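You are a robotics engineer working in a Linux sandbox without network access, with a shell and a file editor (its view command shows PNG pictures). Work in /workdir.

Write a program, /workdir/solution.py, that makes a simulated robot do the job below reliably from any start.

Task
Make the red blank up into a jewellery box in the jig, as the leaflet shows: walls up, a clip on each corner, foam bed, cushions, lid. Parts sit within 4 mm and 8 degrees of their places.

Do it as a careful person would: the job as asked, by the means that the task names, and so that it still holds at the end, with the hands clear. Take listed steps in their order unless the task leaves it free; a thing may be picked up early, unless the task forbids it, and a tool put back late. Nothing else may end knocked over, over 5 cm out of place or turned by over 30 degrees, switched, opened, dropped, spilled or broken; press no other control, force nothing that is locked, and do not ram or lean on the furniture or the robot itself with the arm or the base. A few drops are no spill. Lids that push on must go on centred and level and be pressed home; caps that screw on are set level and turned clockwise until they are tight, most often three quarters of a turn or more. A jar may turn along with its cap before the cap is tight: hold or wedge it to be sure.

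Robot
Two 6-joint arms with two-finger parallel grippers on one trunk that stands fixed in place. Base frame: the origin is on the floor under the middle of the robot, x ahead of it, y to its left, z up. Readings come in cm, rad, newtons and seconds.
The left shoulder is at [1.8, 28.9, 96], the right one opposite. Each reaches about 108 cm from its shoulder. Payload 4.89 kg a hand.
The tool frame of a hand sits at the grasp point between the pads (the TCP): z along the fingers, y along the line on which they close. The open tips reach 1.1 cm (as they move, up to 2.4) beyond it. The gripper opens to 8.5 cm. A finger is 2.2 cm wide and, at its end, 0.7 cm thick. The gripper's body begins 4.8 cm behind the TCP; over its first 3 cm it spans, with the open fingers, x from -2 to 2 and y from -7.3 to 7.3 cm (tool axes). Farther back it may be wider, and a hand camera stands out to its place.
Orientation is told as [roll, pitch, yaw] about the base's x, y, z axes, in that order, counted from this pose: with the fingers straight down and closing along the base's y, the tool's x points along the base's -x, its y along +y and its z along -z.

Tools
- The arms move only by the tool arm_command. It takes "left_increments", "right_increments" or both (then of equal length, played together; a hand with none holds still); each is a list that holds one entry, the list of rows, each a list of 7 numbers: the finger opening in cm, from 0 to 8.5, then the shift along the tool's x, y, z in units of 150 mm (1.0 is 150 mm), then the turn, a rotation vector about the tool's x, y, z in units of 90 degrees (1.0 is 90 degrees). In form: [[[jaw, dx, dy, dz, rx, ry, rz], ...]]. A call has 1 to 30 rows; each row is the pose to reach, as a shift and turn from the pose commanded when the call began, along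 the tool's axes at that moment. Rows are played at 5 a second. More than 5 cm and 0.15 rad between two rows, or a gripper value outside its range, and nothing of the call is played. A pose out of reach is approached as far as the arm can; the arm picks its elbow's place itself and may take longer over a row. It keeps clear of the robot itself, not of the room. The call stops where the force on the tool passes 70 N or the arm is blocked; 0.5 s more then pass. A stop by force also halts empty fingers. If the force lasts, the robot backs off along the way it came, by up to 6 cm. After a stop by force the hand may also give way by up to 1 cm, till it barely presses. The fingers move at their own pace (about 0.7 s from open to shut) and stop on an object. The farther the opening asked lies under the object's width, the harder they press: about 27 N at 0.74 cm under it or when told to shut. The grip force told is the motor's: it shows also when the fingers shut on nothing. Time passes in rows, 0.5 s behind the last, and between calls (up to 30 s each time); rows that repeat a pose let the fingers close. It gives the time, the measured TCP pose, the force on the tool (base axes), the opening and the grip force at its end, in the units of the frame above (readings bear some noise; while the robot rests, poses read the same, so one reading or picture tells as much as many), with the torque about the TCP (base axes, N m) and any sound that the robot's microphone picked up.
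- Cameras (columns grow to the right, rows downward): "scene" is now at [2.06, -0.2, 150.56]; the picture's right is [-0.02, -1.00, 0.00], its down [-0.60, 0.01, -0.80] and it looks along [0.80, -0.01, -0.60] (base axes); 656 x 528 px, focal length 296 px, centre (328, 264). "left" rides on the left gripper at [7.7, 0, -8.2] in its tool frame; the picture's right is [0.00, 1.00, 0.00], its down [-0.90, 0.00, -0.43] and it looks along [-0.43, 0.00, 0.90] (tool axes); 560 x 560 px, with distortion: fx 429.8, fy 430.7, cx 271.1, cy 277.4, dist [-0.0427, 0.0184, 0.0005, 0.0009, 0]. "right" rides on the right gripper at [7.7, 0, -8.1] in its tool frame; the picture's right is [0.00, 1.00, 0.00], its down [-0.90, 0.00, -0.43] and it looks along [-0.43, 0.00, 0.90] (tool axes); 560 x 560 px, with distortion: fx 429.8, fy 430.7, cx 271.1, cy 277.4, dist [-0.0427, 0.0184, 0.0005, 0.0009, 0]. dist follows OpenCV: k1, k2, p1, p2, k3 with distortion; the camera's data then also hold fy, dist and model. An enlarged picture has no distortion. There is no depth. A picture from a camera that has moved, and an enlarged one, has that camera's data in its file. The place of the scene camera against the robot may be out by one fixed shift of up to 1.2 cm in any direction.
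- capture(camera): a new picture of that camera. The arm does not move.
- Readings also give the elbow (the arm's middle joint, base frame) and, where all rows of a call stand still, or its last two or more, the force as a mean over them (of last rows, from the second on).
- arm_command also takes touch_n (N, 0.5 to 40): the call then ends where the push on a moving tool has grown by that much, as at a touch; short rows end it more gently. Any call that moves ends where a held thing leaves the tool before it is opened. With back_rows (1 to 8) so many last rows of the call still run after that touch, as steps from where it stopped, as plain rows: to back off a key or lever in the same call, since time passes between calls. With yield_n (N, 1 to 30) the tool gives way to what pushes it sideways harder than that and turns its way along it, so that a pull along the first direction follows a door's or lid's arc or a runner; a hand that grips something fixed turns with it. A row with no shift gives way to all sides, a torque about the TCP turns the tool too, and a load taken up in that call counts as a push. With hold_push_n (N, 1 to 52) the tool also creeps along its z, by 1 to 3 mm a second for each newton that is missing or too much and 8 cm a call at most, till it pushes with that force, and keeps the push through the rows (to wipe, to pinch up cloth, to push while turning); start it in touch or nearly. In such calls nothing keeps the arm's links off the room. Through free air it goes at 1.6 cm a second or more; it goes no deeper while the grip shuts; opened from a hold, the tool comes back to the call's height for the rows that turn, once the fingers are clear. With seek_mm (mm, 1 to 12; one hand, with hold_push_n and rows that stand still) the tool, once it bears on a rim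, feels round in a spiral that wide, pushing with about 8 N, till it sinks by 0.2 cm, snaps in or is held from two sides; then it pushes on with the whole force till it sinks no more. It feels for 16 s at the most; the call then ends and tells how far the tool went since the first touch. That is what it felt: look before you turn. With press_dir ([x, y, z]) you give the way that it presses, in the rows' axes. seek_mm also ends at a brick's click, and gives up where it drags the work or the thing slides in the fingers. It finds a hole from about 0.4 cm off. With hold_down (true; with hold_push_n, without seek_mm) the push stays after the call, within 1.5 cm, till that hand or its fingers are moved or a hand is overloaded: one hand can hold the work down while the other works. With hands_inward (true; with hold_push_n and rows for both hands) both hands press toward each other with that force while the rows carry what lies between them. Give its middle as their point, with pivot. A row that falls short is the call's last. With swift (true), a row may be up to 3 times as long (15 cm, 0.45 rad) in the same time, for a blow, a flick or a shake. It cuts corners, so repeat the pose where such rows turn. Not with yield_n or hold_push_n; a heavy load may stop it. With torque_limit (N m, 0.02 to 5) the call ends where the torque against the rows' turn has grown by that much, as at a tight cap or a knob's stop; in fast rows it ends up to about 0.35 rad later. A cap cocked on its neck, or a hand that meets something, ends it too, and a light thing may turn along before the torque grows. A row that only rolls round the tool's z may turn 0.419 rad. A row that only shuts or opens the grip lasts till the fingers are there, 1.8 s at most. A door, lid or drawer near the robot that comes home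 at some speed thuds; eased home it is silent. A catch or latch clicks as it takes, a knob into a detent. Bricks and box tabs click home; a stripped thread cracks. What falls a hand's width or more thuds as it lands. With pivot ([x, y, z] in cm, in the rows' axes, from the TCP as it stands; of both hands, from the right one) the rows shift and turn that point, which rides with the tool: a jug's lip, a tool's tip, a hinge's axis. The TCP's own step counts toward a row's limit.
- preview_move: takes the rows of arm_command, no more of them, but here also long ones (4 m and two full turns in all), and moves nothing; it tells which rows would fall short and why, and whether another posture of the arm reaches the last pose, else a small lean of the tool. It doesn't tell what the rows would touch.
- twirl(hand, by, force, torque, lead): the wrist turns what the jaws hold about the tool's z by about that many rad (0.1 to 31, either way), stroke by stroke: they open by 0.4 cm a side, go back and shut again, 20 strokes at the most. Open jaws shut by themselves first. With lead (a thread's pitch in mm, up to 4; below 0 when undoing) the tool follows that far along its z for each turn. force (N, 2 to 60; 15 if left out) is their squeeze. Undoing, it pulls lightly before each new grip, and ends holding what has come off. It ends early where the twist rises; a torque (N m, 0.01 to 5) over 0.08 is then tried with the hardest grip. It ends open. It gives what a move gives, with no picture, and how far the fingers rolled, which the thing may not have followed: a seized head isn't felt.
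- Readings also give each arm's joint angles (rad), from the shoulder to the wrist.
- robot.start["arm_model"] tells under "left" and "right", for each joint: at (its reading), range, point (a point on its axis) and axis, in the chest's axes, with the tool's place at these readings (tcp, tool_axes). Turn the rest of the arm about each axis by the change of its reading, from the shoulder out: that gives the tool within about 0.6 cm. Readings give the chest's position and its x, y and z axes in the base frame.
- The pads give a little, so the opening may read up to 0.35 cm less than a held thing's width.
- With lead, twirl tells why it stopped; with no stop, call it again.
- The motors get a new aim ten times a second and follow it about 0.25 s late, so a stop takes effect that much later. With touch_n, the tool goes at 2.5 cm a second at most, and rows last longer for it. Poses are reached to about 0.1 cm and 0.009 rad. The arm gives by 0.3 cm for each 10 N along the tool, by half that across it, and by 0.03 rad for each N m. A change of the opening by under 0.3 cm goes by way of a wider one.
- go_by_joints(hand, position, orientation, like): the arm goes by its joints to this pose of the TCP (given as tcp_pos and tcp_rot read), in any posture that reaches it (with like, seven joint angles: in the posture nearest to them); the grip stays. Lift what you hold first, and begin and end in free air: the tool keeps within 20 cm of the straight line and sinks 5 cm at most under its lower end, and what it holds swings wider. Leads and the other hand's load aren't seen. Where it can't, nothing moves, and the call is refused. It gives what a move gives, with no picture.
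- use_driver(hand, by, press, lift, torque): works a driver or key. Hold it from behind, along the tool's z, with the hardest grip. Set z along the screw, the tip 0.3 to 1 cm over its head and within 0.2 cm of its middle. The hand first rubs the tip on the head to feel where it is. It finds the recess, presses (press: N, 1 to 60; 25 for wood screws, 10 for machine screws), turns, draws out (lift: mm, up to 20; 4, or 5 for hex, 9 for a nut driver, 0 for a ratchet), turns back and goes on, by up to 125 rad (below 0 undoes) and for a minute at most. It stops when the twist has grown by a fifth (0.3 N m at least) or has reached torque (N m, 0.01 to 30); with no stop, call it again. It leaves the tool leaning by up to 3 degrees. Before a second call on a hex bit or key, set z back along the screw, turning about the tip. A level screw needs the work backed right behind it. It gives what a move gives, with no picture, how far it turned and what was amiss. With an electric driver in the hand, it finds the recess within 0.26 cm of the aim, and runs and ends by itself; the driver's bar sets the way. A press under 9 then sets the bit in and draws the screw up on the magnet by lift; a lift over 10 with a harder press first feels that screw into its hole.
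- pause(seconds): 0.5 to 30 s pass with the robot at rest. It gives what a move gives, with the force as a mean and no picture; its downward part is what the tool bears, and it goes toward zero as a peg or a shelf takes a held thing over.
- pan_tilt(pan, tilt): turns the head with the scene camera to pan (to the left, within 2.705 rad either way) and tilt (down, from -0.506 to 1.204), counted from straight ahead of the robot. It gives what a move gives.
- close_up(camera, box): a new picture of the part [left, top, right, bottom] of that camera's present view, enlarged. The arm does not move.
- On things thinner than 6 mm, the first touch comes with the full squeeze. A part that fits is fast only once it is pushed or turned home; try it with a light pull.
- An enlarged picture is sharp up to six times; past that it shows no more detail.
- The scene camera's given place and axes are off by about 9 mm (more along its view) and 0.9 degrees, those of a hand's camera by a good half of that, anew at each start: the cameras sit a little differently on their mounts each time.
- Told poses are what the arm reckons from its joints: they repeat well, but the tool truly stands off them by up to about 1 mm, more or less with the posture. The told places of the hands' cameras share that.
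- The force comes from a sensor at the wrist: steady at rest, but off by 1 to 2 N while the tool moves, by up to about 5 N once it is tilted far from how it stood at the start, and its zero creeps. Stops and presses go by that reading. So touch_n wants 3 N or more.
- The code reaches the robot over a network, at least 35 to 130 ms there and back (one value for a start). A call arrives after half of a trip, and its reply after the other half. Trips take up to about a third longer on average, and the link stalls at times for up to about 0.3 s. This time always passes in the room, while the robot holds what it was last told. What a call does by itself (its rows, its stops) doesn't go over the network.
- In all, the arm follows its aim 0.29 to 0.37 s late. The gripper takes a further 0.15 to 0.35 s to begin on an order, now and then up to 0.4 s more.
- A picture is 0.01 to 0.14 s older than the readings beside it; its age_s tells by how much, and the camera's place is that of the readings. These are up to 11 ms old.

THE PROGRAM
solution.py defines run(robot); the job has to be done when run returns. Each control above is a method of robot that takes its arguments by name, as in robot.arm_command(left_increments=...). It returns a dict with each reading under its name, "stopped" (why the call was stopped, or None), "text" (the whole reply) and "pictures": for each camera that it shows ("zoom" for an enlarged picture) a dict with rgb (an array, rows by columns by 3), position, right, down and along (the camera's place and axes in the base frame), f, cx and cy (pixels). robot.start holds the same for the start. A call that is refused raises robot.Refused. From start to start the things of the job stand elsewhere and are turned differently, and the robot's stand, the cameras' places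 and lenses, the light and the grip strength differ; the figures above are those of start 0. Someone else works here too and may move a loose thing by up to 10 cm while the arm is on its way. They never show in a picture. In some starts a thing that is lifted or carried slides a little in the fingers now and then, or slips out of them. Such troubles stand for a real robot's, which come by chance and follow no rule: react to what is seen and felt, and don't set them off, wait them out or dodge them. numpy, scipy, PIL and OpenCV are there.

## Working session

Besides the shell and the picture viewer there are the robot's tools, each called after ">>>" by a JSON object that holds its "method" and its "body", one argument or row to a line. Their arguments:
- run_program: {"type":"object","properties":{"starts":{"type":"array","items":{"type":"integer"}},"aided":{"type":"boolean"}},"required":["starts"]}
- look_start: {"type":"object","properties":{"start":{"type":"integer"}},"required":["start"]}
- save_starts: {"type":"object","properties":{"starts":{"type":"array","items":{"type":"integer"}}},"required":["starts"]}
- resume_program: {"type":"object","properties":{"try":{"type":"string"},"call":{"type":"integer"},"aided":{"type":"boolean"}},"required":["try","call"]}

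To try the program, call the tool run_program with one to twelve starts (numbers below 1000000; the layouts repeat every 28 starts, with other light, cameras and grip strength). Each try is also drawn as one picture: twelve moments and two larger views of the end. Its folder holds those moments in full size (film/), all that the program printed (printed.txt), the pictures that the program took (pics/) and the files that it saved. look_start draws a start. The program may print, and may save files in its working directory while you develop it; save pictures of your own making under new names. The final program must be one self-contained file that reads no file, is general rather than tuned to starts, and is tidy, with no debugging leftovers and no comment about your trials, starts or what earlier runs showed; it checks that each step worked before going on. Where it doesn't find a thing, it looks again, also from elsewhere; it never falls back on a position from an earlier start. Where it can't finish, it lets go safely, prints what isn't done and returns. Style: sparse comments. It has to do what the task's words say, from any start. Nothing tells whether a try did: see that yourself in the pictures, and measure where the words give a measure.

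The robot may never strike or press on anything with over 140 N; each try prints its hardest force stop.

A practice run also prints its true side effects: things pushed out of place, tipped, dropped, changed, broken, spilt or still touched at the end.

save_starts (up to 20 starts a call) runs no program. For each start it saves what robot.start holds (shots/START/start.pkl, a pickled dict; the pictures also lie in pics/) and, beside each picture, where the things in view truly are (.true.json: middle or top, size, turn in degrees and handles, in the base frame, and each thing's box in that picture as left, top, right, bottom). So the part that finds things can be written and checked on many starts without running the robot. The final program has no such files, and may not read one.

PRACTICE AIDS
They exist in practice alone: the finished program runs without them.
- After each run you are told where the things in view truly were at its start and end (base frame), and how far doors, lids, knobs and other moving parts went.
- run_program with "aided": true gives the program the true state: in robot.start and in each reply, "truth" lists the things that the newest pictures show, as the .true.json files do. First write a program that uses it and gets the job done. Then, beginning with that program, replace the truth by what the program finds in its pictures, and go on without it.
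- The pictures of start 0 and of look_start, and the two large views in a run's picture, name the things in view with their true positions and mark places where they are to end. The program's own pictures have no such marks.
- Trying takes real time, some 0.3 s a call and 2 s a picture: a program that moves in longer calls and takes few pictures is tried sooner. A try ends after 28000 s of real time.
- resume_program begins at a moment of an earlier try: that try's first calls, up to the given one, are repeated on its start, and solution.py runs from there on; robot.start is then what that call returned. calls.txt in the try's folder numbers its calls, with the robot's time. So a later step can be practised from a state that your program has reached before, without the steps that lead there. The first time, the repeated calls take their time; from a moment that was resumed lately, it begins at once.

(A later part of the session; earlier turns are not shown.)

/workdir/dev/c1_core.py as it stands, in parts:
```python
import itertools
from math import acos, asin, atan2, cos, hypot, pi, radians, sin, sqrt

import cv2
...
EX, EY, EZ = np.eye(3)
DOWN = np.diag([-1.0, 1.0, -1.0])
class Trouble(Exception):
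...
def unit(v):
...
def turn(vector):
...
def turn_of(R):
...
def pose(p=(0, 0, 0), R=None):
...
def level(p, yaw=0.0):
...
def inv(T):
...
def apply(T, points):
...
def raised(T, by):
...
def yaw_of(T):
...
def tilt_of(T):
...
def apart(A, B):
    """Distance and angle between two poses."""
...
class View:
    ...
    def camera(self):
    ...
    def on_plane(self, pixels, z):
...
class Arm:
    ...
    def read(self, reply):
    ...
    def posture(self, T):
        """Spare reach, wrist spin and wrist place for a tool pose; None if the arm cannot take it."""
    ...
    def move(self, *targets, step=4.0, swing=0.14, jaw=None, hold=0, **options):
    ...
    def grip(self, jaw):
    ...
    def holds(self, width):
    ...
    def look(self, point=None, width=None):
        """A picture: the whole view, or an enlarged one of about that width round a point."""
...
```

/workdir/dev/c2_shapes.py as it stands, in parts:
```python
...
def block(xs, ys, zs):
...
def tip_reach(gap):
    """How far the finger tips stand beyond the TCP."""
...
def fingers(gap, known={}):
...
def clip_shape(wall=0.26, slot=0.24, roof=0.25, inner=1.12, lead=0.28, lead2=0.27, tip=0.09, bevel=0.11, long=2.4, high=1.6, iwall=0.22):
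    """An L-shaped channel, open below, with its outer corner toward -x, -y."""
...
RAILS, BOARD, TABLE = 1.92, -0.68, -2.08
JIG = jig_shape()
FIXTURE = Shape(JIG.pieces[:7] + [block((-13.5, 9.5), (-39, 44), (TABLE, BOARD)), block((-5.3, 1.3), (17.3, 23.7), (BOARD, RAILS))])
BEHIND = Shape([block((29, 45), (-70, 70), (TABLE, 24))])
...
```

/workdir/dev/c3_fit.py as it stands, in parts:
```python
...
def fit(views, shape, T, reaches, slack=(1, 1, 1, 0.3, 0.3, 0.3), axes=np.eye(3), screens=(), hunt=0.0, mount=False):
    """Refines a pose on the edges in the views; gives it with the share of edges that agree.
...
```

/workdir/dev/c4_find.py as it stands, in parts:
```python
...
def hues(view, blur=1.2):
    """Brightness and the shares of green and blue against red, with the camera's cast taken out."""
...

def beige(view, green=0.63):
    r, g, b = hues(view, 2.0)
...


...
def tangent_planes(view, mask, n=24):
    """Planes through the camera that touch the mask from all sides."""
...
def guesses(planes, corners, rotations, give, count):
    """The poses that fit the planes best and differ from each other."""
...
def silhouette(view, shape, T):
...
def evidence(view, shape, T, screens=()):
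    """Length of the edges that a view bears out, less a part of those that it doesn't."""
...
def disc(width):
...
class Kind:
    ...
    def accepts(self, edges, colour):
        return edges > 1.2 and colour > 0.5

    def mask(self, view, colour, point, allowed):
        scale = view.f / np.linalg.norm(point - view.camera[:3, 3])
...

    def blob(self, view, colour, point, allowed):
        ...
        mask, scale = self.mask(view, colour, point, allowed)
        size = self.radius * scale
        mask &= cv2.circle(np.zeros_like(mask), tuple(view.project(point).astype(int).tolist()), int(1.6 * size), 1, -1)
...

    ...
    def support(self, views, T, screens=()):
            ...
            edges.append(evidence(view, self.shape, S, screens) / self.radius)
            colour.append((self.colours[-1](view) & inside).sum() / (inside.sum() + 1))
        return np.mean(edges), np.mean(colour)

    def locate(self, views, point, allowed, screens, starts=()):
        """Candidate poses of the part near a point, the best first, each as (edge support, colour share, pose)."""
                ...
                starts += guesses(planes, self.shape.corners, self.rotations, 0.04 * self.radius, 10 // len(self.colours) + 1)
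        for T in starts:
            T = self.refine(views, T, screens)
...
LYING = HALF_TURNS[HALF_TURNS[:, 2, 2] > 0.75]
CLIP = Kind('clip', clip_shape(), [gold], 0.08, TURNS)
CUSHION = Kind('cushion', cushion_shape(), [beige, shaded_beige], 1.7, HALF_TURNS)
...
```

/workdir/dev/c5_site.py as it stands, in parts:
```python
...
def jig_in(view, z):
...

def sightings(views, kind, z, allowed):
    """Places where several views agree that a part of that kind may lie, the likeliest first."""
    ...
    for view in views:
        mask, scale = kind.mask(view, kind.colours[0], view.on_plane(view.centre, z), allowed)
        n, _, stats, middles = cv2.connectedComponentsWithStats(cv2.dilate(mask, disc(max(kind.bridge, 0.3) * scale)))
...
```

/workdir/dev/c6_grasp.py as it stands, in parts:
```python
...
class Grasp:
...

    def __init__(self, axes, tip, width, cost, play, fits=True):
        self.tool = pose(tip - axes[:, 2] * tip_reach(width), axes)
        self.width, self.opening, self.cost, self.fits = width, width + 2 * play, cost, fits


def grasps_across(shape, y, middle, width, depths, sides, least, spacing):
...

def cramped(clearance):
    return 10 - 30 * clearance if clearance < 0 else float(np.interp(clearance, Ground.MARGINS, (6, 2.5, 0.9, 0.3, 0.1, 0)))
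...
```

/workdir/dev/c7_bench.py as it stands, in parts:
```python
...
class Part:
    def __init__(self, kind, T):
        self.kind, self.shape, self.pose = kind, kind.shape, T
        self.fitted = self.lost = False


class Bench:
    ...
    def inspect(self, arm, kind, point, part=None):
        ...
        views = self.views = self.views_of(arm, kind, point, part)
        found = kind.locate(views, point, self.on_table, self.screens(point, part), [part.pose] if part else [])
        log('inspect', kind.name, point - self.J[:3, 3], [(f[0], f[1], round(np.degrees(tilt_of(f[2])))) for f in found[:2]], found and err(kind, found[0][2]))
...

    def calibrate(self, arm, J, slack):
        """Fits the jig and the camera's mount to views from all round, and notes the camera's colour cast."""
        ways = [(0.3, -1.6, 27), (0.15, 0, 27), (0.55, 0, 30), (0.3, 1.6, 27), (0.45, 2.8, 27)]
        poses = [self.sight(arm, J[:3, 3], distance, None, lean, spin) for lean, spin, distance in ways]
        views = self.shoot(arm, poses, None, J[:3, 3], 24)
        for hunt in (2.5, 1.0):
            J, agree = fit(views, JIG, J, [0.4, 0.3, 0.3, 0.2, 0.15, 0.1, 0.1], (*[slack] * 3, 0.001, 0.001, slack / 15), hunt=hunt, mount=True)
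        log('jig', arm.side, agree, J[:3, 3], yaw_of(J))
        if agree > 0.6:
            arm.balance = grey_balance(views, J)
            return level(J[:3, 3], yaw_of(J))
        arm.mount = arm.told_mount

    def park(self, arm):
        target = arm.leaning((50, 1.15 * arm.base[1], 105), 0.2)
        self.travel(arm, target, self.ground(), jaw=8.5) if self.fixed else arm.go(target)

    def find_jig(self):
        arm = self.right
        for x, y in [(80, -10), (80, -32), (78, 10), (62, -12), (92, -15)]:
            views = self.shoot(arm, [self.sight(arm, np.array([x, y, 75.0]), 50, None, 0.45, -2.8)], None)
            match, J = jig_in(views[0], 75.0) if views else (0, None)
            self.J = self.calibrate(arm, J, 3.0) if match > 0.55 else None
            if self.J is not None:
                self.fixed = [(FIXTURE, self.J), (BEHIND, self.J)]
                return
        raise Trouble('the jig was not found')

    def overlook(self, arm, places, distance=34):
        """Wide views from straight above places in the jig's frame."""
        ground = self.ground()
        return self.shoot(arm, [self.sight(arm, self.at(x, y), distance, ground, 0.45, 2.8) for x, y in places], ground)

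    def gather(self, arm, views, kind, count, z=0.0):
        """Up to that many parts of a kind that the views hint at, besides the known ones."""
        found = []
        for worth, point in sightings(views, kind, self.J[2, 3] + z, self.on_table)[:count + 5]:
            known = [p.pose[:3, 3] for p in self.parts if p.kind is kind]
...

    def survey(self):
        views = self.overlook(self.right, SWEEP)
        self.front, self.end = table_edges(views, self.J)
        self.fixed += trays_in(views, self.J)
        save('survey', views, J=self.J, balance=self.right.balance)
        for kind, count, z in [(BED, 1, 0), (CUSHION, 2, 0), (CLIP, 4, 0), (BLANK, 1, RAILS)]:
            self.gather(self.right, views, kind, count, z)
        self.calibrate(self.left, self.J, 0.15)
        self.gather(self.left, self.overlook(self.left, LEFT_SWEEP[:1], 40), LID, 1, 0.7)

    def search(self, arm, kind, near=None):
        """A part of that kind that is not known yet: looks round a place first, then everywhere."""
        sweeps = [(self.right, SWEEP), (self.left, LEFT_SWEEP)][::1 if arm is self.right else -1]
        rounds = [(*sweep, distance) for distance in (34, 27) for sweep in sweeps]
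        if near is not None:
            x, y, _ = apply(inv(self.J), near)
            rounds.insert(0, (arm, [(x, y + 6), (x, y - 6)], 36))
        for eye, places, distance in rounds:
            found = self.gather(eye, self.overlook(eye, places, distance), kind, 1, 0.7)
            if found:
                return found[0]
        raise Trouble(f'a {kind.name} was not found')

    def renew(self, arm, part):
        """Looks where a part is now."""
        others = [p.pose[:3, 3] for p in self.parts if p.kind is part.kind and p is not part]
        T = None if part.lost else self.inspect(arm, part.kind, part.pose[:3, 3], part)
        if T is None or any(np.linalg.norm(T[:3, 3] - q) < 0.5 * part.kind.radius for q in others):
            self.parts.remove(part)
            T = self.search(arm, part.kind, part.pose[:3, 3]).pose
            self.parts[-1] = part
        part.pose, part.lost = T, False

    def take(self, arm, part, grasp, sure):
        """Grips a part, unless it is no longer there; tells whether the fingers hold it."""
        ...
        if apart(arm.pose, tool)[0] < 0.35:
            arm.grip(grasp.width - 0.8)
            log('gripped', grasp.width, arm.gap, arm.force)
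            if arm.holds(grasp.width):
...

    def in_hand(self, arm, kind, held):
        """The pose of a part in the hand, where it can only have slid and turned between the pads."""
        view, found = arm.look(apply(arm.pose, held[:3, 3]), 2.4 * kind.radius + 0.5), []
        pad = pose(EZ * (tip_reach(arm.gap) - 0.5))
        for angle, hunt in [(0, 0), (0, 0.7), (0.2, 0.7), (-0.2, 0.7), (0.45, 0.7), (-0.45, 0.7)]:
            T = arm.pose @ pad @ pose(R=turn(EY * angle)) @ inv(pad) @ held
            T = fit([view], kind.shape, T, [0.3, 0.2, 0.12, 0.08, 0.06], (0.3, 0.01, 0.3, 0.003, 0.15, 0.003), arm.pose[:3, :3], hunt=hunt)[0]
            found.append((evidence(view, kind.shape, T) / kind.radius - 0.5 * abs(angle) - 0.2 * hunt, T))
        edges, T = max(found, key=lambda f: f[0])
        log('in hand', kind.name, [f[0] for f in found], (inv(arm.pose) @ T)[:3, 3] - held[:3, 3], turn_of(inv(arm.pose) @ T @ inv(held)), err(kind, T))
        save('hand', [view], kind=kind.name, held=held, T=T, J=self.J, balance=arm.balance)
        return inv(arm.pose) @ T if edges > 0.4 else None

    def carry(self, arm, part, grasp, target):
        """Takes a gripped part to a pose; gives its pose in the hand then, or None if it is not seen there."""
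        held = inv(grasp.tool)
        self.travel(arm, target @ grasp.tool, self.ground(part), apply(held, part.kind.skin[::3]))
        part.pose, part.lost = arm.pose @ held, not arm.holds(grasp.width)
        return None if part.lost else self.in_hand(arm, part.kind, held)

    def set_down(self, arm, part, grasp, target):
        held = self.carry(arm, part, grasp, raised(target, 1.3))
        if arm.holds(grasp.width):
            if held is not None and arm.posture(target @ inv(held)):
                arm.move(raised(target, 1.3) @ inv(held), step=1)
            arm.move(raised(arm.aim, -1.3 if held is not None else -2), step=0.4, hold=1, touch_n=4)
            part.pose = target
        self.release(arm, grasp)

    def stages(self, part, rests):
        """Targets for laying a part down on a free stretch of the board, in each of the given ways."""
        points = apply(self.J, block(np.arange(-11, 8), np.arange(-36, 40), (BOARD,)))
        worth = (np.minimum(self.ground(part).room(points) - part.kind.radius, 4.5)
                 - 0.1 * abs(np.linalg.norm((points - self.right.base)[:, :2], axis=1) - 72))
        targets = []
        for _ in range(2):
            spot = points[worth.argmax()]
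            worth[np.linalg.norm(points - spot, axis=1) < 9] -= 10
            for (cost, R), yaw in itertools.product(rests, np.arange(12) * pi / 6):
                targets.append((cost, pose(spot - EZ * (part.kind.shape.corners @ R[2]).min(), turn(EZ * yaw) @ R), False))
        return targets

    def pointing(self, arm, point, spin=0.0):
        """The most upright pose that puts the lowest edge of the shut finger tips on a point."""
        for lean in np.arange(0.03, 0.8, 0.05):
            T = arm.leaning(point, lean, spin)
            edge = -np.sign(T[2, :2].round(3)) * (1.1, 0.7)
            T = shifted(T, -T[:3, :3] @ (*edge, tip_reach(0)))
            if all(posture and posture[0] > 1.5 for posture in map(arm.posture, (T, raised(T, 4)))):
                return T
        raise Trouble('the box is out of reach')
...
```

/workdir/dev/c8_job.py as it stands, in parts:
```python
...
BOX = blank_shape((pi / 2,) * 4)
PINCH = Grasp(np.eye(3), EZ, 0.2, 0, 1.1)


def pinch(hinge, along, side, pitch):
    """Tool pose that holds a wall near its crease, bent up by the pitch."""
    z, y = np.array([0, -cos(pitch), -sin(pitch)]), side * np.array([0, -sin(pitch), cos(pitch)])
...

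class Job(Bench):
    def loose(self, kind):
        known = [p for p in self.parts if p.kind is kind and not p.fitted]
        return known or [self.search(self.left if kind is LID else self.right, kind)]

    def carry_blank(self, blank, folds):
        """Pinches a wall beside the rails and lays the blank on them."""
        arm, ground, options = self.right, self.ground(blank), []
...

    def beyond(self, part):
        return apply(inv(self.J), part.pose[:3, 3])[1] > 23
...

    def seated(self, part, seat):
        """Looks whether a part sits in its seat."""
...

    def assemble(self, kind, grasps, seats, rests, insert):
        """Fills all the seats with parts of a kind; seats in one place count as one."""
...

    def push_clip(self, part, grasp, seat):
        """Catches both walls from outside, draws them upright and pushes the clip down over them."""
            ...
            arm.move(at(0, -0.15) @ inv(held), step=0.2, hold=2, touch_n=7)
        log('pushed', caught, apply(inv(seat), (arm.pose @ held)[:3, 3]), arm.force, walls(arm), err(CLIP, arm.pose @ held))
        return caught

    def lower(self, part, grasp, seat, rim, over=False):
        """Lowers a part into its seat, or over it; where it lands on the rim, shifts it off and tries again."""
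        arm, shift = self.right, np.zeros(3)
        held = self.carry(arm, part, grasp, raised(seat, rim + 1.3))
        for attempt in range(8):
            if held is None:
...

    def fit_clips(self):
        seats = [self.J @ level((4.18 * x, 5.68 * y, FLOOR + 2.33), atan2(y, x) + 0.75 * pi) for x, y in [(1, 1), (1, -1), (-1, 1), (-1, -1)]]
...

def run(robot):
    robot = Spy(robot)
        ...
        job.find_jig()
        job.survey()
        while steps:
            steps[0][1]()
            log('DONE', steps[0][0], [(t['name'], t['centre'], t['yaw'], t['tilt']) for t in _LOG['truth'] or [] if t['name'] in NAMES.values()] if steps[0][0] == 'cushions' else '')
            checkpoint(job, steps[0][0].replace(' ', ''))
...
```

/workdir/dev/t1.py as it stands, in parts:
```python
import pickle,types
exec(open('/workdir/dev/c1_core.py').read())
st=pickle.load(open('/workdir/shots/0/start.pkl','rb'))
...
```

```bash
cd /workdir/dev; python - <<'E'
def sub(path, old, new, n=1):
    s=open(path).read(); assert s.count(old)>=1, (path, old); open(path,'w').write(s.replace(old,new))
def cut(path, a, b, new):
    s=open(path).read(); i=s.index(a); j=s.index(b,i) if b else len(s); open(path,'w').write(s[:i]+new+s[j:])

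# ---- colours, twins
sub('c4_find.py','''def beige(view, green''','''def warm(view):
    r, g, b = hues(view)
    return (r > 18) & (g > 0.55) & (b < 0.8)


def beige(view, green''')
sub('c4_find.py','clip_shape(), [gold],','clip_shape(), [gold, warm],')
sub('c4_find.py','edges > 1.2 and colour > 0.5','edges > 1.2 and colour > 0.3')
sub('c4_find.py','self.colours[-1](view) & inside','self.colours[0](view) & inside')
cut('c4_find.py','    def mask(self','        size = self.radius * scale','''    def mask(self, view, colour, point, allowed, others):
        """Where a view shows a colour, off the fingers and off the other parts of that colour."""
        scale = view.f / np.linalg.norm(point - view.camera[:3, 3])
        mask = colour(view)
        for shape, T in [(fingers(view.gap), view.hand)] + [(p.shape, p.pose) for p in others if p.kind.colours == self.colours]:
            mask &= ~silhouette(view, shape, T)
        if self is not CLIP:
            pixels = np.dstack(np.meshgrid(*map(np.arange, view.size)))
            mask &= allowed(view.on_plane(pixels, point[2] - 1))
        mask = cv2.morphologyEx(mask.astype(np.uint8), cv2.MORPH_CLOSE, disc(0.1 * scale))
        return cv2.morphologyEx(mask, cv2.MORPH_OPEN, disc(self.thin * scale)), scale

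    def blob(self, view, colour, point, allowed, others):
        """The patch of a colour that lies nearest to a point."""
        mask, scale = self.mask(view, colour, point, allowed, others)
''')
cut('c4_find.py','    def locate(self','        for T in starts:','''    def locate(self, views, point, allowed, others, screens, starts):
        """Candidate poses of the part near a point, the best first, each as (edge support, colour share, pose)."""
        starts, found = list(starts), []
        for colour in self.colours:
            blobs = [(view, self.blob(view, colour, point, allowed, others)) for view in views]
            planes = np.vstack([np.zeros((0, 4))] + [tangent_planes(view, blob) for view, blob in blobs if blob is not None])
            if len(planes) >= 12:
                starts += guesses(planes, self.shape.corners, self.rotations, 0.04 * self.radius, 8)
''')
sub('c5_site.py','def sightings(views, kind, z, allowed):','def sightings(views, kind, z, allowed, others):')
sub('c5_site.py','view.on_plane(view.centre, z), allowed)','view.on_plane(view.centre, z), allowed, others)')
sub('c7_bench.py','''        found = kind.locate(views, point, self.on_table, self.screens(point, part), [part.pose] if part else [])''',
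'''        others = [p for p in self.parts if p is not part]
        found = kind.locate(views, point, self.on_table, others, self.screens(point, part), [part.pose] if part else [])''')
sub('c7_bench.py','self.J[2, 3] + z, self.on_table)[','self.J[2, 3] + z, self.on_table, self.parts)[')

# ---- rough grasps
sub('c6_grasp.py','''    def __init__(self, axes, tip, width, cost, play, fits=True):''','''    def __init__(self, axes, tip, width, cost, play, fits=True, rough=False):''')
sub('c6_grasp.py','''width + 2 * play, cost, fits
''','''width + 2 * play, cost, fits
        self.rough = rough
''')
sub('c6_grasp.py','''def cramped(''','''def rough_grasps(shape, T):
    """Grips on whatever corners and edges of a posed part lie opposite each other; good only for laying it anew."""
    found, points = [], np.vstack([shape.points, shape.corners])
    side, depth = block(np.arange(-1.5, 1.6, 0.5), (0.7, 1.05, 1.4, 1.8, 2.3), (0,)).T[:2, :, None]
    leans = [lean for lean in block(*[np.arange(-0.8, 0.9, 0.2)] * 2, (0,)) if np.linalg.norm(lean) < 0.85]
    for lean, spin in itertools.product(leans, np.arange(18) * pi / 18):
        axes = T[:3, :3].T @ turn(lean) @ DOWN @ turn(EZ * spin)
        x, y, z = (points @ axes).T
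        tip = z.min() + depth
        held, near = ((abs(x - side) < 1.1 + edge) & (z < tip + edge) for edge in (-0.2, 0.12))
        low, high = np.where(held, y, 9).min(1), np.where(held, y, -9).max(1)
        proud = np.maximum(low - np.where(near, y, 9).min(1), np.where(near, y, -9).max(1) - high)
        for k in np.flatnonzero((proud < 0.08) & (high - low > 0.6) & (high - low < 7.6)):
            a, b = ((x + 1j * z)[held[k] & (abs(y - end) < 0.04)] for end in (low[k], high[k]))
            skew = abs(a[:, None] - b).min() / (high[k] - low[k])
            if skew < 0.3:
                middle = axes @ (side[k, 0], (low[k] + high[k]) / 2, tip[k, 0])
                cost = 3 + 5 * skew + 0.5 * abs(a.mean() + b.mean() - 2 * (side[k, 0] + 1j * (tip[k, 0] - 0.8)))
                found += [Grasp(axes * (s, s, 1), middle, high[k] - low[k], cost, 0.35, False, True) for s in (1, -1)]
    return found


def cramped(''')

# ---- bench
cut('c7_bench.py','    def calibrate(self','    def park(self','''    def calibrate(self, arm, J, slack):
        """Fits the jig and the camera's mount to views from all round, and notes the camera's colour cast."""
        ways = [(0.3, -1.6, 27), (0.15, 0, 27), (0.55, 0, 30), (0.3, 1.6, 27), (0.45, 2.8, 27)]
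        poses = [self.sight(arm, J[:3, 3], distance, None, lean, spin) for lean, spin, distance in ways]
        views = self.views = self.shoot(arm, poses, None, J[:3, 3], 24)
        for hunt in (2.5, 1.0, 0.0):
            J, agree = fit(views, JIG, J, [0.4, 0.3, 0.3, 0.2, 0.15, 0.1, 0.1], slack, hunt=hunt, mount=True)
        log('jig', arm.side, agree, J[:3, 3], yaw_of(J))
        save('cal', views, J=J)
        if agree > 0.6:
            arm.balance = grey_balance(views, J)
            return level(J[:3, 3], yaw_of(J))
        arm.mount = arm.told_mount

    def place_jig(self, J):
        self.J, self.fixed = J, [(FIXTURE, J), (BEHIND, J)]

''')
cut('c7_bench.py','    def find_jig(self','    def overlook(','''    def find_jig(self):
        """Finds the jig by eye, and its height by touch."""
        arm = self.right
        for x, y in [(80, -10), (80, -32), (78, 10), (62, -12), (92, -15)]:
            views = self.shoot(arm, [self.sight(arm, np.array([x, y, 75.0]), 50, None, 0.45, -2.8)], None)
            match, J = jig_in(views[0], 75.0) if views else (0, None)
            J = self.calibrate(arm, J, (3, 3, 3, 0.001, 0.001, 0.2)) if match > 0.55 else None
            if J is not None:
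                break
        else:
            raise Trouble('the jig was not found')
        self.place_jig(J)
        error = 0.5 - self.press(arm, self.at(0, 0, 0.5), 7, 1.1)
        if abs(error) < 0.5:
            J = fit(self.views, JIG, raised(J, error), [0.5, 0.3, 0.2, 0.1, 0.1], (1, 1, 0.002, 0.001, 0.001, 0.1), mount=True)[0]
            self.place_jig(level(J[:3, 3], yaw_of(J)))
        log('felt', error, self.J[:3, 3], (inv(arm.told_mount) @ arm.mount)[:3, 3])

''')
cut('c7_bench.py','    def survey(self','    def take(self','''    def survey(self):
        views = self.overlook(self.right, SWEEP)
        self.front, self.end = table_edges(views, self.J)
        self.fixed += trays_in(views, self.J)
        save('survey', views, J=self.J, balance=self.right.balance)
        for kind, count, z in [(BED, 1, 0), (CUSHION, 2, 0), (CLIP, 4, 0), (BLANK, 1, RAILS)]:
            self.gather(self.right, views, kind, count, z)
        self.calibrate(self.left, self.J, (0.15, 0.15, 0.02, 0.001, 0.001, 0.01))
        self.gather(self.left, self.overlook(self.left, LEFT_SWEEP[:1], 40), LID, 1, 0.7)

    def search(self, arm, kind, near=None):
        """A part of that kind that is not known yet: looks round a place first, then everywhere."""
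        sweeps = [(self.right, SWEEP), (self.left, LEFT_SWEEP)][::1 if arm is self.right else -1]
        rounds = [(*sweep, distance) for distance in (34, 27) for sweep in sweeps]
        if near is not None:
            x, y, _ = apply(inv(self.J), near)
            rounds.insert(0, (arm, [(x, y + 6), (x, y - 6)], 36))
        for eye, places, distance in rounds:
            found = self.gather(eye, self.overlook(eye, places, distance), kind, 1, 0.7)
            if found:
                return found[0]
        raise Trouble(f'a {kind.name} was not found')

    def renew(self, arm, part):
        """Looks where a part is now."""
        others = [p.pose[:3, 3] for p in self.parts if p.kind is part.kind and p is not part]
        T = None if part.lost else self.inspect(arm, part.kind, part.pose[:3, 3], part)
        if T is None or any(np.linalg.norm(T[:3, 3] - q) < 0.5 * part.kind.radius for q in others):
            self.parts.remove(part)
            T = self.search(arm, part.kind, part.pose[:3, 3]).pose
            self.parts[-1] = part
        part.pose, part.lost = T, False

''')
sub('c7_bench.py','''            arm.grip(grasp.width - 0.8)
''','''            arm.grip(0 if grasp.rough else grasp.width - 0.8)
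            if grasp.rough:
                grasp.width = np.clip(arm.gap + 0.1, 0.8, grasp.width + 0.2)
''')
cut('c7_bench.py','    def in_hand(self','    def carry(self','''    def in_hand(self, arm, kind, held):
        """The pose of a part in the hand, where it can only have slid and turned between the pads."""
        view, found = arm.look(apply(arm.pose, held[:3, 3]), 2.4 * kind.radius + 0.5), []
        pad = pose(EZ * (tip_reach(arm.gap) - 0.5))
        # One view hardly tells a clip's shift sideways from a slide down; only the slide is likely.
        slack = (0.04, 0.05, 0.3, 0.003, 0.03, 0.003) if kind is CLIP else (0.3, 0.05, 0.3, 0.003, 0.15, 0.003)
        for angle, hunt in [(0, 0), (0, 0.7)] + [(s * a, 0.7) for a in (0.15, 0.3, 0.5) for s in (1, -1)]:
            T = arm.pose @ pad @ pose(R=turn(EY * angle)) @ inv(pad) @ held
            T = fit([view], kind.shape, T, [0.3, 0.2, 0.12, 0.08, 0.06], slack, arm.pose[:3, :3], hunt=hunt)[0]
            edges = evidence(view, kind.shape, T) / kind.radius
            found.append((edges - 0.2 * hunt - 0.6 * sqrt(abs(angle)) * (2 if kind is CLIP else 1), inv(arm.pose) @ T))
        edges, T = max(found, key=lambda f: f[0])
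        T[1, 3] = held[1, 3]
        log('in hand', kind.name, edges, T[:3, 3] - held[:3, 3], turn_of(T @ inv(held)), err(kind, arm.pose @ T))
        save('hand', [view], kind=kind.name, held=held, T=arm.pose @ T, J=self.J, balance=arm.balance)
        return T if edges > 0.4 else None

''')
cut('c7_bench.py','    def set_down(self','    def pointing(','''    def set_down(self, arm, part, grasp, target):
        hover = raised(target, 1.8)
        held = self.carry(arm, part, grasp, hover)
        if arm.holds(grasp.width):
            known = held is not None and not grasp.rough and arm.posture(target @ inv(held))
            if known:
                arm.move(hover @ inv(held), step=1)
            arm.move(raised(arm.aim, -1.8 if known else -2.5), step=0.4, hold=1, touch_n=4)
            part.pose = target
        self.release(arm, grasp)

    def stages(self, arm, part, rests):
        """Targets for laying a part down on a free stretch of the board, in each of the given ways."""
        points = apply(self.J, block(np.arange(-11, 8), np.arange(-36, 40), (BOARD,)))
        later, now = (np.linalg.norm((points - a.base)[:, :2], axis=1) for a in (self.right, arm))
        worth = (np.minimum(self.ground(part).room(points) - part.kind.radius, 4.5)
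                 - 0.1 * abs(later - 72) - 0.3 * np.maximum(now - 82, 0))
        targets = []
        for _ in range(3):
            spot = points[worth.argmax()]
            worth[np.linalg.norm(points - spot, axis=1) < 8] -= 10
            away = unit((spot - self.right.base)[:2])
            for (cost, rest), yaw in itertools.product(rests, np.arange(12) * pi / 6):
                R = turn(EZ * yaw) @ rest
                # On its side, a part is easiest to right with its top toward the arm.
                averted = 1.5 * (R[:2, 2] @ away + np.linalg.norm(R[:2, 2]))
                targets.append((cost + averted, pose(spot - EZ * (part.shape.corners @ R[2]).min(), R), False))
        return targets

''')

# ---- job
cut('c8_job.py','    def beyond(self','    def seated(','''    def stand(self):
        """Targets for laying the lid on the blank's stand, which both hands reach."""
        spot = self.at(-2, 20, RAILS + 0.2)
        x, y, _ = spot - self.right.base
        return [(7, level(spot, atan2(y, x) + yaw), False) for yaw in (0, pi)]

    def next_move(self, part, recipe, seats, tried=()):
        """The best arm, grasp and target for a part: a seat if one grasp takes it there, else a better rest."""
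        ground, grasps, rests = self.ground(part), recipe.grasps, recipe.rests
        if len(rests) > 1:
            grasps, rests = grasps + rough_grasps(part.shape, part.pose), rests + [(24, part.pose[:3, :3])]
        best = (np.inf, None, None, None)
        for arm in (self.right, self.left):
            extra = 2 * (arm is self.left) + 1.5 * (arm is not self.working)
            if best[0] > 9 + extra:
                targets = self.stages(arm, part, rests) if rests else self.stand()
                targets += [(-part.moves, seat, True) for seat in seats if arm is self.right]
                cost, grasp, target = plan(arm, part.pose, grasps, targets, ground, tried)
                if cost + extra < best[0]:
                    best = cost + extra, arm, grasp, target
        if best[1] is None:
            raise Trouble(f'a {part.kind.name} is out of reach')
        log('plan', best[0], best[1].side, best[3][0], (inv(self.J) @ best[3][1])[:3, 3], 'width', best[2].width, 'rough' * best[2].rough, 'leans', [pi - tilt_of(T @ best[2].tool) for T in (part.pose, best[3][1])], 'strains', [strain(best[1], T @ best[2].tool, best[2], ground) for T in (part.pose, best[3][1])])
        return best[1:]

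    def bring(self, part, recipe, seats, fetch=True):
        """Lays a part down anew until one grasp takes it to a seat; with fetch, grips it then."""
        tried, before, arm = [], None, None
        for _ in range(14):
            self.renew(arm or (self.left if apply(inv(self.J), part.pose[:3, 3])[1] > 23 else self.right), part)
            arm, grasp, (_, target, final) = self.next_move(part, recipe, seats, tried)
            if final and not fetch:
                return
            if arm is not self.working:
                continue
            sure, before = before is not None and apart(before, part.pose)[0] < 0.2, part.pose
            if not self.take(arm, part, grasp, sure):
                tried += [part.pose @ grasp.tool] if sure else []
            elif final:
                return grasp, target
            else:
                self.set_down(arm, part, grasp, target)
                tried, arm, part.moves = [], None, part.moves + 1
        raise Trouble(f'a {part.kind.name} could not be picked up')

    def put_aside(self, part, grasp):
        """Lays a part back on the bench after it would not go in."""
        arm, ground = self.right, self.ground(part)
        targets = self.stand() if part.kind is LID else self.stages(arm, part, [(0, np.eye(3))])
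        self.set_down(arm, part, grasp, min(targets, key=lambda t: strain(arm, t[1] @ grasp.tool, grasp, ground))[1])

''')
sub('c7_bench.py','''        self.fitted = self.lost = False
''','''        self.fitted, self.lost, self.moves = False, False, 0
''')
cut('c8_job.py','    def assemble(self','    def push_clip(','''    def assemble(self, recipe, seats, insert):
        """Fills all the seats with parts of a kind; seats in one place count as one."""
        arm = self.right
        for _ in range(len(seats) + 6):
            part = min(self.loose(recipe.kind), key=lambda p: tilt_of(p.pose))
            grasp, seat = self.bring(part, recipe, seats)
            if insert(part, grasp, seat):
                if self.seated(part, seat):
                    seats = [other for other in seats if apart(other, seat)[0] > 1]
            elif arm.holds(grasp.width):
                self.put_aside(part, grasp)
            if not seats:
                return
        raise Trouble(f'a {recipe.kind.name} does not sit in its place')

''')
sub('c8_job.py','''walls(arm), err(CLIP, arm.pose @ held))
        return caught
''','''walls(arm), err(CLIP, arm.pose @ held))
        if caught:
            self.release(arm, grasp)
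            part.pose = seat
            # The walls' spring works the box up out of the jig unless it is pressed home again.
            self.press(arm, self.at(0, 0, FLOOR + 0.4), 15, 0.8)
        return caught
''')
cut('c8_job.py','    def fit_clips(self','def run(robot)','''    def corners(self):
        return [self.J @ level((4.18 * x, 5.68 * y, FLOOR + 2.33), atan2(y, x) + 0.75 * pi) for x in (1, -1) for y in (1, -1)]

    def lay_out_clips(self):
        """Rights the clips beforehand, so that the walls need not stand long without them."""
        while sum(p.kind is CLIP for p in self.parts) < 4:
            self.search(self.right, CLIP)
        for part in self.loose(CLIP):
            if not self.next_move(part, self.clips, self.corners())[2][2]:
                self.bring(part, self.clips, self.corners(), fetch=False)

    def fit_clips(self):
        self.assemble(self.clips, self.corners(), self.push_clip)
        log('pressed', walls(self.right), [(t['centre'], t['yaw'], t['tilt']) for t in truth('corner clip')])

    def lay_in(self, part, grasp, seat):
        done = self.lower(part, grasp, seat, 3.15 if part.kind is BED else 1.6)
        if done:
            self.release(self.right, grasp)
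        return done

    def fit_bed(self):
        recipe = Recipe(BED, handle_grasps(EX, 0.8, 1.8, 1.2, 0.8), [(7, np.eye(3))])
        self.assemble(recipe, [self.middle(FLOOR + 0.8, s * pi / 2) for s in (1, -1)], self.lay_in)

    def fit_cushions(self):
        bed = next(p.pose for p in self.parts if p.kind is BED and p.fitted)
        bed = level((*bed[:2, 3], self.J[2, 3] + FLOOR), yaw_of(bed))
        recipe = Recipe(CUSHION, cushion_grasps(), [(7, np.eye(3)), (16, turn(EY * pi / 2)), (16, turn(-EY * pi / 2))])
        self.assemble(recipe, [bed @ level((2.75 * s, 0, 1.35), yaw) for s in (1, -1) for yaw in (0, pi)], self.lay_in)

    def close_box(self, part, grasp, seat):
        """Lowers the lid over the clips and presses it home."""
        done = self.lower(part, grasp, seat, 1.35, over=True)
        if done:
            self.right.move(raised(self.right.aim, -0.8), step=0.15, hold=2, touch_n=8)
            log('home', self.right.force, (self.right.pose - seat @ grasp.tool)[:3, 3])
            self.release(self.right, grasp)
        return done

    def fit_lid(self):
        recipe = Recipe(LID, handle_grasps(EY, 2.0, 2.2, 1.6, 0.8), [])
        self.assemble(recipe, [self.middle(FLOOR + 3.33, s * pi / 2) for s in (1, -1)], self.close_box)
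        log('END', [(t['name'], t['centre'], t['yaw'], t['tilt']) for t in _LOG['truth'] or [] if t['name'] in NAMES.values()])


''')
sub('c8_job.py','''class Job(Bench):
''','''class Job(Bench):
    def __init__(self, robot):
        super().__init__(robot)
        rests = [(7, np.eye(3)), (16, turn(EX * pi / 2)), (16, turn(-EY * pi / 2)), (25, turn(EX * pi))]
        self.clips = Recipe(CLIP, clip_grasps(), rests)

''')
sub('c8_job.py','''PINCH = Grasp(np.eye(3), EZ, 0.2, 0, 1.1)
''','''PINCH = Grasp(np.eye(3), EZ, 0.2, 0, 1.1)

# How a kind of part may be gripped, and the ways to lay it down on the way, each with what is then still to do.
Recipe = namedtuple('Recipe', 'kind grasps rests')
''')
sub('c8_job.py','''        job.survey()
''','''        job.survey()
        checkpoint(job, 'survey')
        job.lay_out_clips()
''')
sub('c1_core.py','import itertools\n','import itertools\nfrom collections import namedtuple\n')
E
cat > t78.py <<'E'
exec(open('off.py').read())
CG=clip_grasps(); clip_grasps=lambda: CG
cush=Recipe(CUSHION, cushion_grasps(), [(7, np.eye(3)), (16, turn(EY * pi / 2)), (16, turn(-EY * pi / 2))])
bed=Recipe(BED, handle_grasps(EX, 0.8, 1.8, 1.2, 0.8), [(7, np.eye(3))]); lid=Recipe(LID, handle_grasps(EY, 2.0, 2.2, 1.6, 0.8), [])
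def log(*a): pass
def seq(b,n,p,r,seats,fetch=True):
    out=[]; where=(p.pose[:3,3]-b.J[:3,3]).round(1); tl=round(np.degrees(tilt_of(p.pose))); worst=0; t0=time.time(); tg=None
    for k in range(6):
        b.working=b.left if apply(inv(b.J),p.pose[:3,3])[1]>23 else b.right
        try: arm,g,(c,tg,final)=b.next_move(p,r,seats)
        except Trouble as e: out.append(str(e)); worst=99; break
        gr=b.ground(p); s=[strain(arm,T@g.tool,g,gr) for T in (p.pose,tg)]
        out.append('%s%s w%.1f c%d l%.1f/%.1f s%.1f/%.1f'%(arm.side[0],'*'*g.rough,g.width,c,pi-tilt_of(p.pose@g.tool),pi-tilt_of(tg@g.tool),*s))
        worst=max(worst,s[0],s[1]-3*final)
        if final: break
        p.pose=tg; p.moves+=1
    if worst>2.4 or len(out)>2 or '*' in ''.join(out): print(n,p.kind.name,where,tl,' | '.join(out),'%.0fs'%(time.time()-t0),flush=True)
    if fetch and tg is not None: p.pose=tg; p.fitted=True
    return [s for s in seats if tg is None or apart(s,tg)[0]>1]
L=layouts()
sel=[int(x) for x in sys.argv[2:]] or list(L)
for n in sel[int(sys.argv[1])::2]:
    b=job_from(L[n]); P=lambda k:[p for p in b.parts if p.kind is k]
    bl=P(BLANK)[0]; bl.shape=BLANK.shape; bl.pose=b.J@level((-2,20.5,2.0))
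    for p in P(CLIP): seq(b,n,p,b.clips,b.corners(),False)
    bl.shape,bl.pose=BOX,b.J@level((0,0,FLOOR-0.1)); seats=b.corners()
    for p in P(CLIP): seats=seq(b,n,p,b.clips,seats)
    mid=lambda h,y: level(b.J[:3,3]+EZ*h,y)
    for p in P(BED): seq(b,n,p,bed,[mid(FLOOR+0.8,s*pi/2) for s in (1,-1)])
    seats=[mid(FLOOR,pi/2)@level((2.75*s,0,1.35),y) for s in (1,-1) for y in (0,pi)]
    for p in P(CUSHION): seats=seq(b,n,p,cush,seats)
    for p in P(LID): seq(b,n,p,lid,[mid(FLOOR+3.33,s*pi/2) for s in (1,-1)])
E
export OMP_NUM_THREADS=1 OPENBLAS_NUM_THREADS=1; time (python t78.py 0 > /tmp/a0 2>&1 & python t78.py 1 > /tmp/a1 2>&1; wait); sort -ns /tmp/a0 /tmp/a1
```

```text
0 clip [-15.3  -0.2  -1.1] 179 r w0.7 c16 l1.0/0.5 s0.9/0.4 | r w0.7 c7 l0.5/1.0 s0.0/0.3 | r w0.7 c-2 l0.0/0.0 s0.1/0.1 6s
0 cushion [ 13.3 -22.7  -0.1] 35 r* w6.5 c7 l0.3/0.5 s0.2/0.3 | r w3.6 c-1 l0.0/0.0 s0.0/1.0 5s
1 clip [ 11.1 -22.6  -0.9] 90 r w0.7 c16 l0.3/0.3 s0.3/0.0 | r w0.7 c7 l0.5/1.0 s0.0/0.3 | r w0.7 c-2 l0.0/0.0 s0.1/0.2 6s
1 clip [ 10.8 -27.9  -1. ] 89 r w0.7 c16 l0.3/0.3 s6.0/0.0 | r w0.7 c7 l0.5/1.0 s0.0/0.3 | r w0.7 c-2 l0.0/0.0 s0.1/0.1 14s
3 clip [10.6  3.  -0.8] 90 r w0.7 c16 l0.3/0.3 s0.3/0.0 | r w0.7 c7 l0.5/1.0 s0.0/0.3 | r w0.7 c-2 l0.0/0.0 s0.1/0.1 3s
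4 clip [13.8 -3.7 -0.7] 90 r* w1.3 c16 l0.4/0.4 s0.4/0.0 | r w0.7 c7 l0.5/1.0 s0.0/0.3 | r w0.7 c-2 l0.0/0.0 s0.1/0.1 4s
4 clip [16.5  6.9 -1.2] 178 l w0.7 c16 l1.0/0.5 s0.4/0.1 | r w0.7 c7 l0.5/1.0 s0.4/0.1 | r w0.7 c-2 l0.0/0.0 s0.1/0.1 11s
7 clip [12.5 -6.9 -1.3] 1 r w2.4 c7 l0.0/0.0 s2.9/0.3 | r w0.7 c-1 l0.0/0.0 s0.1/0.1 5s
7 cushion [14.7  9.2 -0.2] 89 r w2.7 c16 l0.5/0.5 s0.4/0.0 | r w6.3 c7 l0.8/0.8 s0.0/0.1 | r w3.6 c-2 l0.0/0.0 s0.0/0.9 4s
8 clip [-13.3 -10.6  -1.1] 90 r w1.6 c24 l0.2/0.2 s0.3/0.0 | r w2.4 c7 l0.5/1.0 s0.1/0.3 | r w0.7 c-2 l0.0/0.0 s0.1/0.1 17s
10 clip [ 14.7 -12.8  -0.8] 92 r* w1.6 c16 l0.8/0.9 s2.7/0.1 | r w0.7 c7 l0.5/1.0 s0.0/0.3 | r w0.7 c-2 l0.0/0.0 s0.1/0.2 7s
12 clip [14.7 -3.1 -1.1] 179 r* w3.4 c24 l0.4/0.4 s1.5/0.0 | r w0.7 c17 l0.5/1.0 s0.4/0.4 | r w0.7 c7 l0.5/1.0 s0.0/0.3 | r w0.7 c-3 l0.0/0.0 s0.1/0.2 13s
13 clip [ 14.4 -14.2  -0.9] 178 r w2.4 c24 l0.3/0.3 s0.4/0.1 | r w0.7 c16 l1.0/0.5 s0.3/0.2 | r w0.7 c7 l0.5/1.0 s0.0/0.3 | r w0.7 c-3 l0.0/0.0 s0.1/0.1 13s
14 clip [-14.7   1.5  -1.2] 0 r w2.4 c7 l0.0/0.0 s2.5/0.3 | r w0.7 c-1 l0.0/0.0 s0.1/0.1 5s
15 clip [ 12.2 -17.7  -0.3] 33 r w0.7 c0 l0.5/0.3 s6.3/0.1 1s
16 clip [ 14.  -19.9  -1. ] 90 r* w2.5 c7 l0.7/0.9 s0.4/0.3 | r w0.7 c-1 l0.0/0.0 s0.1/0.1 13s
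17 clip [  9.5 -10.7  -0.9] 89 r w1.6 c24 l0.1/0.1 s0.3/0.0 | r w2.4 c7 l0.8/0.8 s0.3/0.3 | r w0.7 c-2 l0.0/0.0 s0.1/0.2 18s
19 clip [10.6 -1.6 -1.1] 120 r* w2.5 c24 l0.6/0.6 s6.0/0.1 | r w1.6 c24 l0.5/0.5 s0.1/0.1 | r w1.6 c24 l0.5/0.5 s0.1/0.1 | r w1.6 c24 l0.5/0.5 s0.1/0.1 | r w1.6 c24 l0.5/0.5 s0.1/0.1 | r w1.6 c24 l0.5/0.5 s0.1/0.1 27s
19 clip [13.7  6.7 -1.7] 89 r* w1.7 c24 l0.3/0.3 s12.9/0.0 | r w1.6 c24 l0.0/0.0 s0.0/0.0 | r w1.6 c24 l0.0/0.0 s0.0/0.0 | r w1.6 c24 l0.0/0.0 s0.0/0.0 | r w1.6 c24 l0.0/0.0 s0.0/0.0 | r w1.6 c24 l0.0/0.0 s0.0/0.0 141s
19 clip [ -7.9 -24.    0.3] 120 r w1.6 c24 l0.5/0.5 s0.1/0.1 | r w1.6 c24 l0.5/0.5 s0.1/0.1 | r w1.6 c24 l0.5/0.5 s0.1/0.1 | r w1.6 c24 l0.5/0.5 s0.1/0.1 | r w1.6 c24 l0.5/0.5 s0.1/0.1 | r w1.6 c24 l0.5/0.5 s0.1/0.1 13s
19 clip [ -9.  -12.   -0.2] 89 r w1.6 c24 l0.0/0.0 s0.0/0.0 | r w1.6 c24 l0.0/0.0 s0.0/0.0 | r w1.6 c24 l0.0/0.0 s0.0/0.0 | r w1.6 c24 l0.0/0.0 s0.0/0.0 | r w1.6 c24 l0.0/0.0 s0.0/0.0 | r w1.6 c24 l0.0/0.0 s0.0/0.0 125s
21 clip [ 10.7 -15.7  -0.7] 42 r* w2.4 c7 l0.4/1.0 s11.3/0.1 | r w0.7 c-1 l0.0/0.0 s0.1/0.2 10s
22 clip [ 17.6 -15.2  -0.7] 90 r w0.7 c16 l0.5/0.5 s1.1/0.3 | r w0.7 c7 l0.5/1.0 s0.0/0.3 | r w0.7 c-2 l0.0/0.0 s0.1/0.1 4s
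24 clip [-13.1 -20.9  -1. ] 89 r w1.6 c24 l0.1/0.1 s0.1/0.0 | r w2.4 c7 l0.8/0.8 s0.5/0.3 | r w0.7 c-2 l0.0/0.0 s0.1/0.1 25s
24 cushion [16.9  0.3 -0.1] 89 r w2.7 c16 l0.5/0.5 s1.1/0.0 | r w6.3 c7 l0.8/0.8 s0.0/0.1 | r w3.6 c-2 l0.0/0.0 s0.0/0.9 5s
25 clip [ 15.8 -23.3  -1.2] 180 r w0.7 c16 l1.0/0.5 s0.6/0.2 | r w0.7 c7 l0.5/1.0 s0.3/0.3 | r w0.7 c-2 l0.0/0.0 s0.1/0.1 5s
27 clip [ 11.6 -12.5  -1. ] 89 r w1.6 c24 l0.3/0.3 s0.3/0.0 | r w1.6 c24 l0.0/0.0 s0.0/0.0 | r w1.6 c24 l0.0/0.0 s0.0/0.0 | r w1.6 c24 l0.0/0.0 s0.0/0.0 | r w1.6 c24 l0.0/0.0 s0.0/0.0 | r w1.6 c24 l0.0/0.0 s0.0/0.0 62s
27 clip [ -7.1 -22.    0.1] 89 r w1.6 c24 l0.0/0.0 s0.0/0.0 | r w1.6 c24 l0.0/0.0 s0.0/0.0 | r w1.6 c24 l0.0/0.0 s0.0/0.0 | r w1.6 c24 l0.0/0.0 s0.0/0.0 | r w1.6 c24 l0.0/0.0 s0.0/0.0 | r w1.6 c24 l0.0/0.0 s0.0/0.0 64s
27 cushion [13.3  9.2 -0.5] 1 r w3.6 c0 l0.5/0.5 s2.6/6.0 1s
real	9m8.735s
user	15m59.584s
sys	0m5.428s
```

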